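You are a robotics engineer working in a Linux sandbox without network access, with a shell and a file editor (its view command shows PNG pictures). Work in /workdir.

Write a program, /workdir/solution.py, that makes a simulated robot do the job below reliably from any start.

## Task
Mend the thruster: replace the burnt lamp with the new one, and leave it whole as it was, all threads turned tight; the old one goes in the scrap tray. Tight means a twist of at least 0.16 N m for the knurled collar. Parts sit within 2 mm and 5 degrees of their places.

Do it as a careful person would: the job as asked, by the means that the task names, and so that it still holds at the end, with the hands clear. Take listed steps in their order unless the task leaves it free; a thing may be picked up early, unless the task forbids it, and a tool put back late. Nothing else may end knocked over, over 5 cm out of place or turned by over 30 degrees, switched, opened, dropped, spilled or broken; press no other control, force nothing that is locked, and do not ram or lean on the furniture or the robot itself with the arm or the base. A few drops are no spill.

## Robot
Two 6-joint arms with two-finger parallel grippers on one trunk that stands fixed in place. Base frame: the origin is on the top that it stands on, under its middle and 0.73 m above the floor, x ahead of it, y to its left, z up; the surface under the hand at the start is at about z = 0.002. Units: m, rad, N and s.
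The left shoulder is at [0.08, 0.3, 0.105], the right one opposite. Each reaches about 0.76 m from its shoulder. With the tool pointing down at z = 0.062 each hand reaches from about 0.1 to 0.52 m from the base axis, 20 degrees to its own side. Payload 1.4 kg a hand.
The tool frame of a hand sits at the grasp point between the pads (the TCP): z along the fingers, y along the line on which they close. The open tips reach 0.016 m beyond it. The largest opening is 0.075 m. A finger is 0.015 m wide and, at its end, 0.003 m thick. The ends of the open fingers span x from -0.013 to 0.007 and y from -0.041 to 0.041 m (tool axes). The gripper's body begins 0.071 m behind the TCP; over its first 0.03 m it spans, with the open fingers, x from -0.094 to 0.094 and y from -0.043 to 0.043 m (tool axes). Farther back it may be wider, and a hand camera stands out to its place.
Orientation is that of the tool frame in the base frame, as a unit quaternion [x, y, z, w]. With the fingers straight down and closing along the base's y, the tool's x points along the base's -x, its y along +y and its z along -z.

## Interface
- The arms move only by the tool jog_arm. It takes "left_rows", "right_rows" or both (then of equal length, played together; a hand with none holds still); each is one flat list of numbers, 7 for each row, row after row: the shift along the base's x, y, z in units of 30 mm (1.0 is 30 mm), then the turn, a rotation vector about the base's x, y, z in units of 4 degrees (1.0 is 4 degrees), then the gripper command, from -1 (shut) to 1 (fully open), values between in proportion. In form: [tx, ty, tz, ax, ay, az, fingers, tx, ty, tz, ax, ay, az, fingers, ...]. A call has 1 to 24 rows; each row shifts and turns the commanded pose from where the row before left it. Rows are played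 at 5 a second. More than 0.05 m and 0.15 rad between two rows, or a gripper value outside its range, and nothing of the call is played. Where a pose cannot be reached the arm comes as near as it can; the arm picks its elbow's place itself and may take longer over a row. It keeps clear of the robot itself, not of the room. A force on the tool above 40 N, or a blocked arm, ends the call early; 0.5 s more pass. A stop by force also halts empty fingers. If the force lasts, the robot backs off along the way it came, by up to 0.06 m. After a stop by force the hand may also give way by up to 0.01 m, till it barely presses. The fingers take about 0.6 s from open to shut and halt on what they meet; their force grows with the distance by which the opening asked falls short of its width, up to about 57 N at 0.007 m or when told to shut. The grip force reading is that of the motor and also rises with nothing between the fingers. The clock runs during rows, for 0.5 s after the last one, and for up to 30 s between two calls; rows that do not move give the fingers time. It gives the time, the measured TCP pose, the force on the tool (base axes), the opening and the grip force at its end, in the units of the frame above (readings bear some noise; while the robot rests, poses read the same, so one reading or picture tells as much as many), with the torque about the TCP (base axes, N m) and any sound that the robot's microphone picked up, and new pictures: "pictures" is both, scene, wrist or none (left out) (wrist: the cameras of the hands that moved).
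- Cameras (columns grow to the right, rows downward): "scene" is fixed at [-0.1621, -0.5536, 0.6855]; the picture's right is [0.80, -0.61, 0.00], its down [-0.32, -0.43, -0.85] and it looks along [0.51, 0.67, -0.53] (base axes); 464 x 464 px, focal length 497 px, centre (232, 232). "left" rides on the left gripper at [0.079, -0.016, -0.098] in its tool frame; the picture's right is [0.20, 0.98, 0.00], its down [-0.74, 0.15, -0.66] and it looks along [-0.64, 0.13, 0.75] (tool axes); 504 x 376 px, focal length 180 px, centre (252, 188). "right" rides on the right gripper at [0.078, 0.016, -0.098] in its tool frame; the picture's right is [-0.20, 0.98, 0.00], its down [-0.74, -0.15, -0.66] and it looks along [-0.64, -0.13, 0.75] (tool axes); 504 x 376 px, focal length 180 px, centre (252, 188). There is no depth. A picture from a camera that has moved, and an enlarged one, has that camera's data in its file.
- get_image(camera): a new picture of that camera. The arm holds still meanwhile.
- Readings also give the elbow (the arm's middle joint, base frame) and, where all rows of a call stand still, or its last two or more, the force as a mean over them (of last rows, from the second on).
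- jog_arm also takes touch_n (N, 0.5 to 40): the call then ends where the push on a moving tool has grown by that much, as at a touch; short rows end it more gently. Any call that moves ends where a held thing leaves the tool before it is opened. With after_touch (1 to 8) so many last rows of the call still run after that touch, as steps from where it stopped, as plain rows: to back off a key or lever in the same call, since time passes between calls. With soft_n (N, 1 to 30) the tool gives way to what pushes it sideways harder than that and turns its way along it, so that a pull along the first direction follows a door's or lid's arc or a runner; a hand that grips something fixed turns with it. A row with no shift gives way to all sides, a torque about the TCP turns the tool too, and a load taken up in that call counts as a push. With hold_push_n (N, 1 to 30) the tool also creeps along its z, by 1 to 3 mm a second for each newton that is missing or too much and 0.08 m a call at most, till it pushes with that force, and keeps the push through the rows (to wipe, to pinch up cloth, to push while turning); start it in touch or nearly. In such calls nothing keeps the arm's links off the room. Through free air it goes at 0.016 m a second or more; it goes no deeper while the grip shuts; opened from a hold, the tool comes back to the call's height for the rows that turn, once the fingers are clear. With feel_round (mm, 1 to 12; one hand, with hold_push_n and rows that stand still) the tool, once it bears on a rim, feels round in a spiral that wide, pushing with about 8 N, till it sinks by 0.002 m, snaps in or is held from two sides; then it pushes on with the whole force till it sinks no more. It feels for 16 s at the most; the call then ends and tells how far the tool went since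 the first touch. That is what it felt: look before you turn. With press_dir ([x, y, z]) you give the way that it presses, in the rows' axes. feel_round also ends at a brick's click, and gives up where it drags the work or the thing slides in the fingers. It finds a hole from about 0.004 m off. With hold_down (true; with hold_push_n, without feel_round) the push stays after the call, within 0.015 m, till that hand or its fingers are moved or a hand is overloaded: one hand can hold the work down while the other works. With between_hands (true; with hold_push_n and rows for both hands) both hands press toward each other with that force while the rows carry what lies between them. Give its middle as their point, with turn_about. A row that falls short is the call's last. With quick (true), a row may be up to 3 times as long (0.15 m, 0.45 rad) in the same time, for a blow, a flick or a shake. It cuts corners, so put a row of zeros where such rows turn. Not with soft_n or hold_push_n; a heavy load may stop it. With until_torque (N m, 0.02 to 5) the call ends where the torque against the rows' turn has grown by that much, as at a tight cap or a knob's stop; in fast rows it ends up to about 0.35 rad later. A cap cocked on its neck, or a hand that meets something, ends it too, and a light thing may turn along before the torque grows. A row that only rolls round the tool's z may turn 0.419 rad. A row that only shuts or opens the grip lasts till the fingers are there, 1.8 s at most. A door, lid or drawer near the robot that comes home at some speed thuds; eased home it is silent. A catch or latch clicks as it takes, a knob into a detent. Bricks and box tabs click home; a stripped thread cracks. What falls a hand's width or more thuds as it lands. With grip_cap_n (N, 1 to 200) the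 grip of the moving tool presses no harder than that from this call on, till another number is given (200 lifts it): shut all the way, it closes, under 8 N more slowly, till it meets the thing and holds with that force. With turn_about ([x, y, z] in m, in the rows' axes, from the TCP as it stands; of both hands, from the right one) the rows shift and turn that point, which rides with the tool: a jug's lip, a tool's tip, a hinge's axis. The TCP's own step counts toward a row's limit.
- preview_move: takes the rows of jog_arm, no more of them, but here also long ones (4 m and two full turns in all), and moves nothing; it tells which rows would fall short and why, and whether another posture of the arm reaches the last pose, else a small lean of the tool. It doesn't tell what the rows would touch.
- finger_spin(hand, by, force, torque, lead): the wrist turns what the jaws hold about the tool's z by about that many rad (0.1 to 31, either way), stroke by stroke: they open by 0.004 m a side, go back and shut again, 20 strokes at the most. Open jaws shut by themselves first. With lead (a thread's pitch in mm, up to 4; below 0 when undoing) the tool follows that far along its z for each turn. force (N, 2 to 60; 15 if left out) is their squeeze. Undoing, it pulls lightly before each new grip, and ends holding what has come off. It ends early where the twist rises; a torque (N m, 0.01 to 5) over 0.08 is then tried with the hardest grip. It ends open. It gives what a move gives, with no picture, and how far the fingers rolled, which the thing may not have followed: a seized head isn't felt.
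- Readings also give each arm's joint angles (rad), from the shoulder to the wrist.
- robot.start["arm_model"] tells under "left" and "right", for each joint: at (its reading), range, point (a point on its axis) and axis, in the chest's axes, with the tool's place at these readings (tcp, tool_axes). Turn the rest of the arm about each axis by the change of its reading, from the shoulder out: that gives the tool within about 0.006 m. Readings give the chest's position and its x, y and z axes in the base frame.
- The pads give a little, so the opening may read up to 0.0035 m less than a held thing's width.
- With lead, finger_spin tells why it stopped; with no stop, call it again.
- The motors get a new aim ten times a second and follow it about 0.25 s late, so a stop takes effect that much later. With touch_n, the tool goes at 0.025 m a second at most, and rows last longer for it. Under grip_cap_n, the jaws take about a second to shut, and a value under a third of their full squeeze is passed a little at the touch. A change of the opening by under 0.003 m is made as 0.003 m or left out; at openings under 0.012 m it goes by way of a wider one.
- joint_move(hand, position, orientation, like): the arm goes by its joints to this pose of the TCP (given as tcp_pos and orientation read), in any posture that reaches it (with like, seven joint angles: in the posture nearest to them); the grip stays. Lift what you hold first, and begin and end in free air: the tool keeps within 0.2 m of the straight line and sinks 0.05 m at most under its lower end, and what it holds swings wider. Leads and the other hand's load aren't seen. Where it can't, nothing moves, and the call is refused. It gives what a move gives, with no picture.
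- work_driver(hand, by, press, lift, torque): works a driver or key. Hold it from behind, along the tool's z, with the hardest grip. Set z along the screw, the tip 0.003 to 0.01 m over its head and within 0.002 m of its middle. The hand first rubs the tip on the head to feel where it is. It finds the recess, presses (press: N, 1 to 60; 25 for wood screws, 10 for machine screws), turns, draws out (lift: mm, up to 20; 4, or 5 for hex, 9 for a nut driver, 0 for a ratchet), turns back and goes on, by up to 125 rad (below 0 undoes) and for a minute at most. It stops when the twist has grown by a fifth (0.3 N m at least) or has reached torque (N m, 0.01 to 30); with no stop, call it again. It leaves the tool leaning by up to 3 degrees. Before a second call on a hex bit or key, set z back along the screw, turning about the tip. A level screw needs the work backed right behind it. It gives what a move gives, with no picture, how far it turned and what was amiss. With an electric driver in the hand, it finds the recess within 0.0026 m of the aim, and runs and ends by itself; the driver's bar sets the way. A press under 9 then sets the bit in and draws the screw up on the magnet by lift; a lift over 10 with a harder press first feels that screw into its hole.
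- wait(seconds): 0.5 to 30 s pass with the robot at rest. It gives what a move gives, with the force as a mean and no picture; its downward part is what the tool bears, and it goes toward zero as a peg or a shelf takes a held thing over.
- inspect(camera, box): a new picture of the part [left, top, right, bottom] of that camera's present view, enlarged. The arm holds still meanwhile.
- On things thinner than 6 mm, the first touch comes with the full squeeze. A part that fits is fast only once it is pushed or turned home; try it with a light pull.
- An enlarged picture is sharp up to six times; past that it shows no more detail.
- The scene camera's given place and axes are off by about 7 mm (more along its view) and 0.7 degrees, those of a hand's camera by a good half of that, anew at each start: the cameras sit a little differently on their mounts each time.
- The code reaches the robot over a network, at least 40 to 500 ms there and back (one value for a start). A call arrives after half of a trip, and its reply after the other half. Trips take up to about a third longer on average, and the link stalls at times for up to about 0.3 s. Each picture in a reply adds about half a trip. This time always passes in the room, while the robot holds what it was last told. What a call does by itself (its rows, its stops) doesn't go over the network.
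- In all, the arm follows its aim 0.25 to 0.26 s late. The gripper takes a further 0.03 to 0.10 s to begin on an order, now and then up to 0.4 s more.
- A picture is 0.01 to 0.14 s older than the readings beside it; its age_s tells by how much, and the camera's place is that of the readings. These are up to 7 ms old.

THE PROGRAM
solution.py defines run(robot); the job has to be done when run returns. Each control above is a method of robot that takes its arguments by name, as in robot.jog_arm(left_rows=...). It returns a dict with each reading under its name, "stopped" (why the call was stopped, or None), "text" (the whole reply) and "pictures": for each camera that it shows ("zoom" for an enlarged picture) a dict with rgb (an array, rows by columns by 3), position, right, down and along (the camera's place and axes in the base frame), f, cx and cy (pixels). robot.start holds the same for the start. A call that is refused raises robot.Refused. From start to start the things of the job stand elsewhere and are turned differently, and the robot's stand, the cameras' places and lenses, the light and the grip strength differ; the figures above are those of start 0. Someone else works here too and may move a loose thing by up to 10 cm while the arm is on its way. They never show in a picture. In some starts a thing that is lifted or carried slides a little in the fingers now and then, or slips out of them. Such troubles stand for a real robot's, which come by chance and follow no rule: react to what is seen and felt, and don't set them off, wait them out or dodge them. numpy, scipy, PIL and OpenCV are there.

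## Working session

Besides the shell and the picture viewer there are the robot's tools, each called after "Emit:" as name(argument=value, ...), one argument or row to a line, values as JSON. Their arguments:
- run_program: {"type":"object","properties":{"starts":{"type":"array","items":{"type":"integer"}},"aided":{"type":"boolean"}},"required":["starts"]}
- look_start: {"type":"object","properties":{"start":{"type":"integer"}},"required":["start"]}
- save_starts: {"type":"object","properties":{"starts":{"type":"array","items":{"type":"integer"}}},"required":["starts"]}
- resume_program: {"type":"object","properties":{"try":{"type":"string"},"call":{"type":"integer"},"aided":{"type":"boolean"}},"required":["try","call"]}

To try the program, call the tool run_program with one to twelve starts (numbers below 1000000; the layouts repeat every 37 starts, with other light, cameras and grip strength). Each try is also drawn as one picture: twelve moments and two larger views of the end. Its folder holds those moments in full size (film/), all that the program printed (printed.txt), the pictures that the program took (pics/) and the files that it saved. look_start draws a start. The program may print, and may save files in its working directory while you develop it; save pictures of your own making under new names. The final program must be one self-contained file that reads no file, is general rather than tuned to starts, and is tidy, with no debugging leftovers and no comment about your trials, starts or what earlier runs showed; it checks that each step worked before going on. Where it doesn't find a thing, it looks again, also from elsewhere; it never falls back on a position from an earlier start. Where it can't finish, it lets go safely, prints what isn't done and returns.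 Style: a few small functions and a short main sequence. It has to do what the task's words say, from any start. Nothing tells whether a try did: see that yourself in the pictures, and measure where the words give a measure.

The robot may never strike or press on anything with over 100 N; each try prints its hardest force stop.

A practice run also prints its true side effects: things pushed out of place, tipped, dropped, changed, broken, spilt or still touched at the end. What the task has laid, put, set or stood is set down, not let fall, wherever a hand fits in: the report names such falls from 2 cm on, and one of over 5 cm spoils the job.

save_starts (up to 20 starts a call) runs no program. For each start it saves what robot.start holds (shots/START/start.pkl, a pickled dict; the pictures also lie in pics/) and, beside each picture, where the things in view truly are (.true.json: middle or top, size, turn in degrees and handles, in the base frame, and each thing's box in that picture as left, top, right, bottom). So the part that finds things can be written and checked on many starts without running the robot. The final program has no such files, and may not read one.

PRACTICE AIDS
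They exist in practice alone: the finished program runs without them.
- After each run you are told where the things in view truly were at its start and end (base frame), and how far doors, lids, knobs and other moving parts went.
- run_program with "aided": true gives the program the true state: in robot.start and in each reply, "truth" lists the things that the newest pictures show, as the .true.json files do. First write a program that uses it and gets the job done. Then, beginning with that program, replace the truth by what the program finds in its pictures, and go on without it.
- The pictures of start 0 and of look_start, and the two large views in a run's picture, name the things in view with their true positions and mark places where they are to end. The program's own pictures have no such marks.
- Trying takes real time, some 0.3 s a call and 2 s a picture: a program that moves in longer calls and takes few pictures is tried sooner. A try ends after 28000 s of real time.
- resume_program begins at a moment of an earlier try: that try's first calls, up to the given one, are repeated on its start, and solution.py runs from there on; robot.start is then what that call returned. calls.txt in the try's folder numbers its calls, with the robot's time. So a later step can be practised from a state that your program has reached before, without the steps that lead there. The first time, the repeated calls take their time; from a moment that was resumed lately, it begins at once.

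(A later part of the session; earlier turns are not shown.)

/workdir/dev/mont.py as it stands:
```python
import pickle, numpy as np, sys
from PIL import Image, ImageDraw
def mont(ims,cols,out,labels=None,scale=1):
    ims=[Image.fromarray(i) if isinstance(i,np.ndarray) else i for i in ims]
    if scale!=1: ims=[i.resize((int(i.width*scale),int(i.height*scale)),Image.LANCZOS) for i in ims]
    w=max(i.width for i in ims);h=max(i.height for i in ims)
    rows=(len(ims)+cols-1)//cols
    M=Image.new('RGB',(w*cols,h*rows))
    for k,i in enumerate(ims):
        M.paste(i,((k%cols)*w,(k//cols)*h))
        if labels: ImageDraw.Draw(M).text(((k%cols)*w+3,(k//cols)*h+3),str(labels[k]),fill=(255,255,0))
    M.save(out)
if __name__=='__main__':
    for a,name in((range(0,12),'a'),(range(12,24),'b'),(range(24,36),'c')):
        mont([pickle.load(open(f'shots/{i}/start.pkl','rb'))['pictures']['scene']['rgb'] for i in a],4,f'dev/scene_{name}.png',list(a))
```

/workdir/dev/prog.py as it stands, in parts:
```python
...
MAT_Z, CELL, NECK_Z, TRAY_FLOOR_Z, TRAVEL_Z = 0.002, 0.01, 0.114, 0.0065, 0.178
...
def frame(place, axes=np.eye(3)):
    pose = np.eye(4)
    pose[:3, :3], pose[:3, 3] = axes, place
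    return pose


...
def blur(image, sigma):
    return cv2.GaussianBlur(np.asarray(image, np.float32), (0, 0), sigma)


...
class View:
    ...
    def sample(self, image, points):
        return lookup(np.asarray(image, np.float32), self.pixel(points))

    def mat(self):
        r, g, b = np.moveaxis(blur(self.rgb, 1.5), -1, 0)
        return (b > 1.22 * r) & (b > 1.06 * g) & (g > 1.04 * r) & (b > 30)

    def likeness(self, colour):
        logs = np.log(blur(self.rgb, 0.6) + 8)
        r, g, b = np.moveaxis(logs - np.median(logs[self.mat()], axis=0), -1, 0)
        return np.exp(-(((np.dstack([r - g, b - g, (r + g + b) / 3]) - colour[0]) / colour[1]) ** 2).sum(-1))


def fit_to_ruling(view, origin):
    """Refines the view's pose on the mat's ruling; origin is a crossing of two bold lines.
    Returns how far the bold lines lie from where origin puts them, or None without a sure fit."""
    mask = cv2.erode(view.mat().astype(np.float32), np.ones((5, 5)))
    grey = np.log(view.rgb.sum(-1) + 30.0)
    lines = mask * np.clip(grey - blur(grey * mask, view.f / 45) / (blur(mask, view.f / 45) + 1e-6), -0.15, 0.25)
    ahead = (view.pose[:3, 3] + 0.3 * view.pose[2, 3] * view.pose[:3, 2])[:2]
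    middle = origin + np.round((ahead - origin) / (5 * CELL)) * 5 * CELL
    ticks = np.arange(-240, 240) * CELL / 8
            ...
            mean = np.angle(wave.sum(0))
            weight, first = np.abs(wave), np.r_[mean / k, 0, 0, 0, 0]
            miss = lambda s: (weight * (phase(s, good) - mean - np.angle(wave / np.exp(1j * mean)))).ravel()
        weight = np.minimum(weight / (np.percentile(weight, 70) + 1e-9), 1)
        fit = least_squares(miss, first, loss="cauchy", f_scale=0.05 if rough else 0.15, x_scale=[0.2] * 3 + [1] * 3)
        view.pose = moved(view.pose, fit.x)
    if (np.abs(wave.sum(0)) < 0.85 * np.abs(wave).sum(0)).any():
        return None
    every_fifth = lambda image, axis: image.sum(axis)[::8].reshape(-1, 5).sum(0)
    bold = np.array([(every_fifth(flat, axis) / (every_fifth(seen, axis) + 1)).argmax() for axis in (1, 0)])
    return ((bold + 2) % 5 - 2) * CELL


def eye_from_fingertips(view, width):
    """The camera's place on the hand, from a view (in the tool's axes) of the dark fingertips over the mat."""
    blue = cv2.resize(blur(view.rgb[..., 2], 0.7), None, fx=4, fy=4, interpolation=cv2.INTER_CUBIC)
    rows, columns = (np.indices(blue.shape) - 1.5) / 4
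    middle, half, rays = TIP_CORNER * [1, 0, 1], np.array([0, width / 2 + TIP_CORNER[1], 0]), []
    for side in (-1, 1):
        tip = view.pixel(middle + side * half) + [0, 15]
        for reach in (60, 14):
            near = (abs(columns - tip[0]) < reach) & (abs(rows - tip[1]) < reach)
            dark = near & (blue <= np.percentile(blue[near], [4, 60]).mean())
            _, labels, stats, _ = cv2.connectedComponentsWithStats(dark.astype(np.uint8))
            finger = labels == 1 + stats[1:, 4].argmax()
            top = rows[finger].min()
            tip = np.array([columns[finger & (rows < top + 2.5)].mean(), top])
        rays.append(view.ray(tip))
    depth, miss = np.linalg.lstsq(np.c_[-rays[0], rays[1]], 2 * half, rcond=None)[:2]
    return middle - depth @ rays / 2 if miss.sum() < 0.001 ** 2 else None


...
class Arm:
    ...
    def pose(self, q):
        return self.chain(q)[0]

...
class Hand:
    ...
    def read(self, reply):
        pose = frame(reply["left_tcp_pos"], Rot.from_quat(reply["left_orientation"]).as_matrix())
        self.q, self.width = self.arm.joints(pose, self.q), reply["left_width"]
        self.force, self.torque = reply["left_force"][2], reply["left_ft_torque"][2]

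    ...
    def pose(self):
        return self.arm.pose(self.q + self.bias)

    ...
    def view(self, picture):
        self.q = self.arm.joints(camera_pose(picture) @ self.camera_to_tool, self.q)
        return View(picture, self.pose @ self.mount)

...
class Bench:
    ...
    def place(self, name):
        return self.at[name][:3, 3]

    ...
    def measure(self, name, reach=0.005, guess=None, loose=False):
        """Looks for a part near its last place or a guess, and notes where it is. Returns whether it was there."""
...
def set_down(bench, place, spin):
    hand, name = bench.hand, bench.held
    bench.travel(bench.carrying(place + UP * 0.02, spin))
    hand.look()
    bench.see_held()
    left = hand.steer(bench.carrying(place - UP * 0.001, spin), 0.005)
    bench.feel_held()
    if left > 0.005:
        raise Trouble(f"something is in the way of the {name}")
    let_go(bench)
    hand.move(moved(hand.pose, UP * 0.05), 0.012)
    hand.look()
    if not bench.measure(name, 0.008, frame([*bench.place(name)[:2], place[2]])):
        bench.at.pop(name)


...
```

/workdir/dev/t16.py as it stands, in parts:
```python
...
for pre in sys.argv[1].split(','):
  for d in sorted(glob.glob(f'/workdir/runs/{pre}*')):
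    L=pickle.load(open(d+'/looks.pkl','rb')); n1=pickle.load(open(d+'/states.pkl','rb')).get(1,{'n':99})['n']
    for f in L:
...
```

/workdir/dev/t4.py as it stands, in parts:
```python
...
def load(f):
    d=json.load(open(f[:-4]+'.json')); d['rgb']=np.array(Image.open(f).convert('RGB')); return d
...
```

View /workdir/dev/m.png

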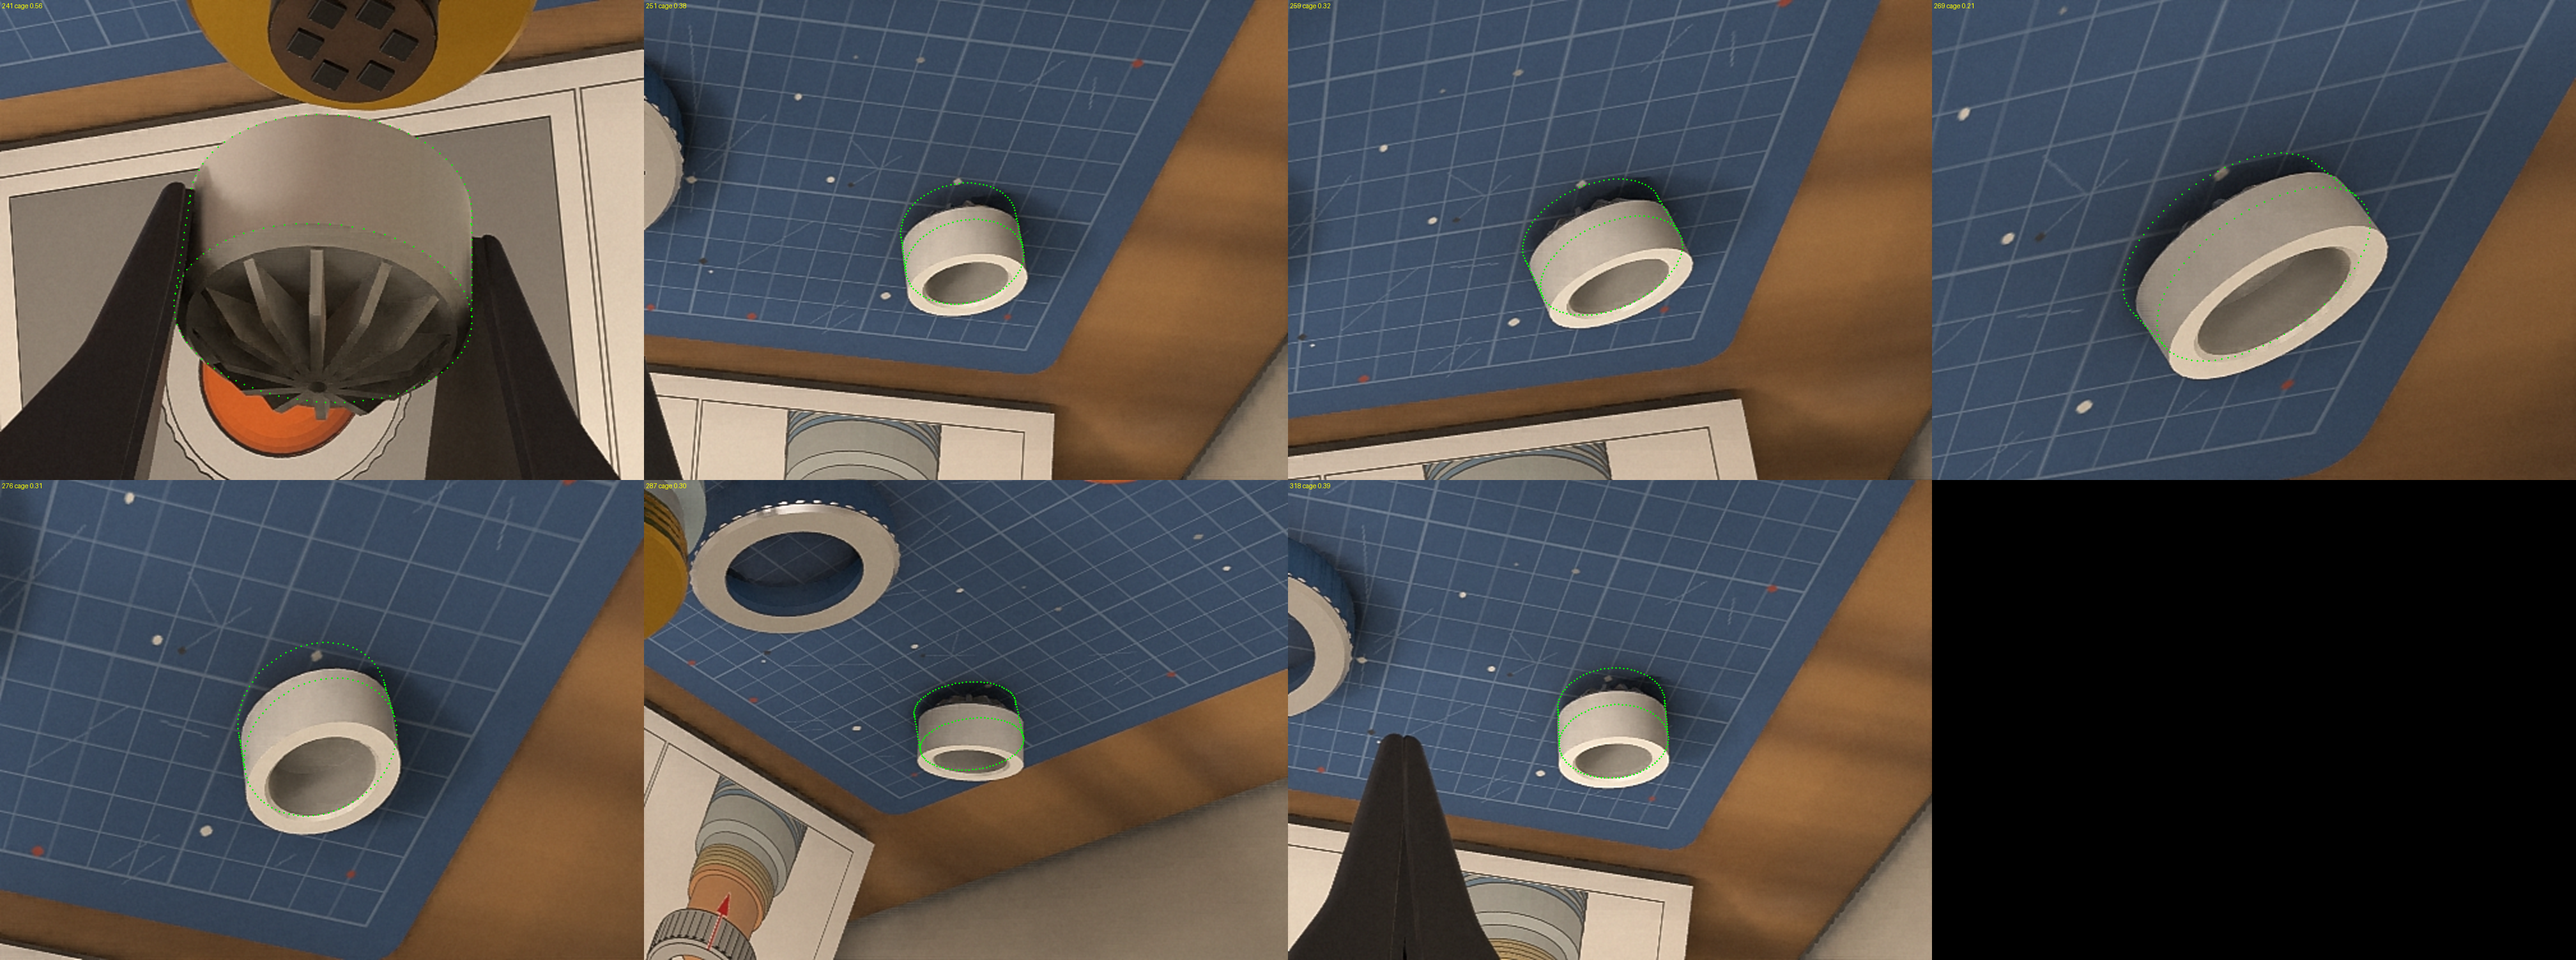

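```bash
cd /workdir; grep -h "look True" runs/026_start18/trace.txt | head -30 | cut -c1-110; cat > dev/t17.py <<'E'
"""bold-line margins over logged looks"""
import sys,glob,pickle,copy,numpy as np,inspect
sys.path.insert(0,'/workdir/dev')
import prog as P
src=inspect.getsource(P.fit_to_ruling).replace("    return ((bold + 2) % 5 - 2) * CELL","    return np.array([(every_fifth(flat, axis) / (every_fifth(seen, axis) + 1)) for axis in (1, 0)]),good.sum()")
ns=dict(P.__dict__); exec(src,ns)
np.set_printoptions(precision=3,suppress=True,linewidth=200)
R=[]
for pre in sys.argv[1].split(','):
  for d in sorted(glob.glob(f'/workdir/runs/{pre}*')):
    for f in pickle.load(open(d+'/looks.pkl','rb')):
        v=f['view']
        if not v.sure: continue
        r=ns['fit_to_ruling'](copy.deepcopy(v),f['origin'])
        if r is None: continue
        p,g=r; s=np.sort(p,1); m=s[:,-1]/s[:,-2]
        R.append((m.min(),d[-7:],f['n'],g,round(v.pose[2,3],3),p.argmax(1),p))
R.sort(key=lambda r:r[0])
print(len(R),np.percentile([r[0] for r in R],[1,5,25,50,75]))
for r in R[:12]: print(*r[:6],r[6].ravel())
E
python3 dev/t17.py 026
```

```text
[133]    look True [-20.3   1.   -0.1] [ 0.1 -0.  -0.1] bias [ 2.7 -3.4  4.1 -0.6  1.5  2.3]
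[145]    look True [19.7  1.2 -1.9] [-0.  0.  0.] bias [ 0.7 -0.1 -0.   0.3  0.8  0.3]
[351]    look True [ 8.9  1.8 -0.1] [ 0.1 -0.3  0.3] bias [ 0.5  1.1 -1.9  0.5  0.4  0.4]
[367]    look True [-7.2  2.4 -1.1] [0.6 0.1 0.1] bias [ 0.8 -0.5  0.4  0.1  0.9  0.5]
[481]    look True [ 0.8 -4.1  0.2] [ 0.5 -0.   0.1] bias [ 1.9  0.3 -0.5  0.6  1.2  1.5]
392 [1.07  1.296 1.479 1.65  1.833]
1.0037922 start18 351 265 0.117 [1 0] [0.097 0.098 0.08  0.092 0.073 0.147 0.068 0.072 0.077 0.088]
1.0176075 start18 244 282 0.133 [4 0] [0.085 0.067 0.074 0.074 0.086 0.117 0.089 0.088 0.089 0.081]
1.0208176 start30 155 293 0.121 [0 0] [0.108 0.106 0.1   0.089 0.08  0.139 0.073 0.085 0.074 0.09 ]
1.0408888 start18 354 253 0.104 [0 0] [0.089 0.086 0.064 0.082 0.063 0.142 0.039 0.047 0.053 0.059]
1.0732228 start30 168 291 0.142 [0 0] [0.109 0.101 0.096 0.095 0.077 0.129 0.081 0.081 0.083 0.083]
1.1389422 start18 408 379 0.105 [0 0] [0.128 0.112 0.069 0.078 0.094 0.15  0.085 0.089 0.085 0.09 ]
1.1411229 start36 452 190 0.114 [0 0] [0.086 0.049 0.072 0.052 0.075 0.084 0.073 0.064 0.067 0.063]
1.1633608 start33 200 337 0.112 [0 0] [0.117 0.095 0.101 0.088 0.079 0.147 0.072 0.081 0.07  0.088]
1.2008356 start18 405 523 0.139 [0 0] [0.121 0.101 0.066 0.077 0.075 0.133 0.072 0.078 0.077 0.081]
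1.202837 start30 153 344 0.183 [0 0] [0.123 0.094 0.103 0.085 0.062 0.12  0.059 0.073 0.075 0.068]
1.2056845 start36 133 164 0.113 [0 0] [0.108 0.09  0.067 0.058 0.072 0.134 0.065 0.067 0.08  0.085]
1.2227453 start18 229 269 0.121 [0 0] [0.142 0.114 0.105 0.116 0.075 0.138 0.08  0.081 0.08  0.087]
```

```bash
cd /workdir; cat > dev/t18.py <<'E'
"""variants of the bold-line measure"""
import sys,glob,pickle,copy,numpy as np,cv2
sys.path.insert(0,'/workdir/dev')
import prog as P
from prog import blur,CELL,MAT_Z
np.set_printoptions(precision=2,suppress=True,linewidth=200)
def variants(view,origin):
    mask = cv2.erode(view.mat().astype(np.float32), np.ones((5, 5)))
    grey = np.log(view.rgb.sum(-1) + 30.0)
    lines = mask * np.clip(grey - blur(grey * mask, view.f / 45) / (blur(mask, view.f / 45) + 1e-6), -0.15, 0.25)
    ahead = (view.pose[:3, 3] + 0.3 * view.pose[2, 3] * view.pose[:3, 2])[:2]
    middle = origin + np.round((ahead - origin) / (5 * CELL)) * 5 * CELL
    ticks = np.arange(-240, 240) * CELL / 8
    offsets = np.meshgrid(ticks, ticks, indexing="ij")
    plane = np.dstack([offsets[0] + middle[0], offsets[1] + middle[1], 0 * offsets[0] + MAT_Z])
    seen=view.sample(mask,plane); out={}
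    ef = lambda image, axis: image.sum(axis)[::8].reshape(-1, 5).sum(0)
    flat=view.sample(lines,plane)
    out['old']=[ef(flat,a)/(ef(seen,a)+1) for a in (1,0)]
    inner=cv2.erode((seen>0.9).astype(np.float32),np.ones((7,7)))
    for s in (0.01,0.8,1.3):
        flat=view.sample(blur(lines,s),plane)
        out[f'b{s}']=[ef(flat*inner,a)/(ef(inner,a)+1) for a in (1,0)]
        rid=[2*flat-np.roll(flat,3,1-a)-np.roll(flat,-3,1-a) for a in (1,0)]
        out[f'r{s}']=[ef(r*inner,a)/(ef(inner,a)+1) for r,a in zip(rid,(1,0))]
        # per cell amplitude, median
        res=[]
        for r,a in zip(rid,(1,0)):
            r2,i2=(r,inner) if a==1 else (r.T,inner.T)
            res.append([np.median(r2[8*j::40][i2[8*j::40]>0]) if i2[8*j::40].any() else 0 for j in range(5)])
        out[f'm{s}']=res
    return out
R={}
for pre in sys.argv[1].split(','):
  for d in sorted(glob.glob(f'/workdir/runs/{pre}*')):
    for f in pickle.load(open(d+'/looks.pkl','rb')):
        v=f['view']
        if not v.sure: continue
        for k,p in variants(v,f['origin']).items():
            p=np.array(p); s=np.sort(p,1); R.setdefault(k,[]).append(((s[:,-1]/s[:,-2]).min(),d[-2:],f['n'],p.argmax(1)))
for k,r in R.items():
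    print(k,len(r),np.percentile([x[0] for x in r],[0,0.5,1,5,25,50]),[(x[1],x[2],x[3].tolist(),round(float(x[0]),2)) for x in r if x[3].any()])
E
python3 dev/t18.py 026,025,024
```

```text
old 829 [1.03 1.11 1.13 1.34 1.54 1.71] []
b0.01 829 [1.01 1.07 1.17 1.39 1.61 1.76] [('36', 452, [4, 0], 1.01), ('30', 236, [3, 0], 1.04)]
r0.01 829 [1.   1.12 1.22 1.42 1.61 1.71] []
m0.01 829 [1.01 1.17 1.24 1.49 1.67 1.78] []
b0.8 829 [1.05 1.21 1.24 1.53 1.72 1.89] [('18', 351, [1, 0], 1.28), ('18', 354, [1, 0], 1.08), ('36', 452, [4, 0], 1.07)]
r0.8 829 [1.01 1.28 1.33 1.53 1.68 1.77] [('18', 133, [3, 0], 1.01), ('18', 351, [1, 0], 1.37), ('18', 354, [1, 0], 1.1), ('36', 452, [2, 0], 1.17)]
m0.8 829 [1.02 1.21 1.27 1.54 1.7  1.8 ] [('18', 133, [3, 0], 1.03), ('18', 351, [1, 0], 1.37), ('18', 354, [1, 0], 1.02), ('36', 452, [2, 0], 1.23)]
b1.3 829 [1.04 1.18 1.23 1.5  1.78 1.94] [('18', 351, [1, 0], 1.35), ('18', 354, [1, 0], 1.3), ('18', 408, [1, 0], 1.04), ('36', 452, [4, 0], 1.1)]
r1.3 829 [1.17 1.31 1.36 1.51 1.67 1.77] [('18', 133, [3, 0], 1.23), ('18', 351, [1, 0], 1.52), ('18', 354, [1, 0], 1.45), ('36', 452, [2, 0], 1.37)]
m1.3 829 [1.02 1.1  1.23 1.44 1.63 1.76] [('18', 133, [3, 0], 1.13), ('18', 351, [1, 0], 1.53), ('18', 354, [1, 0], 1.4), ('19', 270, [4, 0], 1.1), ('19', 386, [0, 4], 1.02), ('19', 430, [1, 0], 1.07), ('19', 433, [1, 0], 1.42), ('36', 452, [2, 0], 1.43)]
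```

```bash
cd /workdir; python3 - <<'E'
import re
s=open('dev/prog.py').read()
old=s[s.index("    every_fifth = lambda image, axis"):s.index("def eye_from_fingertips")]
new='''    flat, inner = view.sample(blur(lines, 1.3), plane), cv2.erode(np.float32(seen > 0.9), np.ones((7, 7)))
    fifths = lambda image: image[::8].sum(1).reshape(-1, 5).sum(0)
    ridges = [fifths((2 * f - np.roll(f, 3, 0) - np.roll(f, -3, 0)) * w) / (fifths(w) + 1)
              for f, w in ((flat, inner), (flat.T, inner.T))]
    return ((np.argmax(np.multiply(ridges, [1.15, 1, 1, 1, 1]), axis=1) + 2) % 5 - 2) * CELL


'''
s=s.replace(old,new)
s=s.replace('''    if not bench.measure(name, 0.008, frame([*bench.place(name)[:2], place[2]])):
        bench.at.pop(name)
''','''    bench.at[name] = frame([*bench.place(name)[:2], place[2]])
    bench.measure(name, 0.008)
''')
open('dev/prog.py','w').write(s)
E
cat > dev/t19.py <<'E'
import sys,glob,pickle,copy,numpy as np,cv2
sys.path.insert(0,'/workdir/dev')
import prog as P
from mont import *
run,name,a,b=sys.argv[1],sys.argv[2],int(sys.argv[3]),int(sys.argv[4])
L=[f for f in pickle.load(open(f'/workdir/runs/{run}/looks.pkl','rb')) if a<=f['n']<=b and f['view'].sure][:4]
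ims=[]
for f in L:
    v=f['view']; ims.append(Image.fromarray(v.rgb))
for f in L:
    v=f['view']; ims.append(Image.fromarray(np.uint8(255*v.likeness(P.PALE))).convert('RGB'))
mont(ims,4,'/workdir/dev/m.png',[str(f['n']) for f in L]*2,1)
E
python3 dev/t19.py 026_start36 collar 455 500
```

```text
(no output)
```

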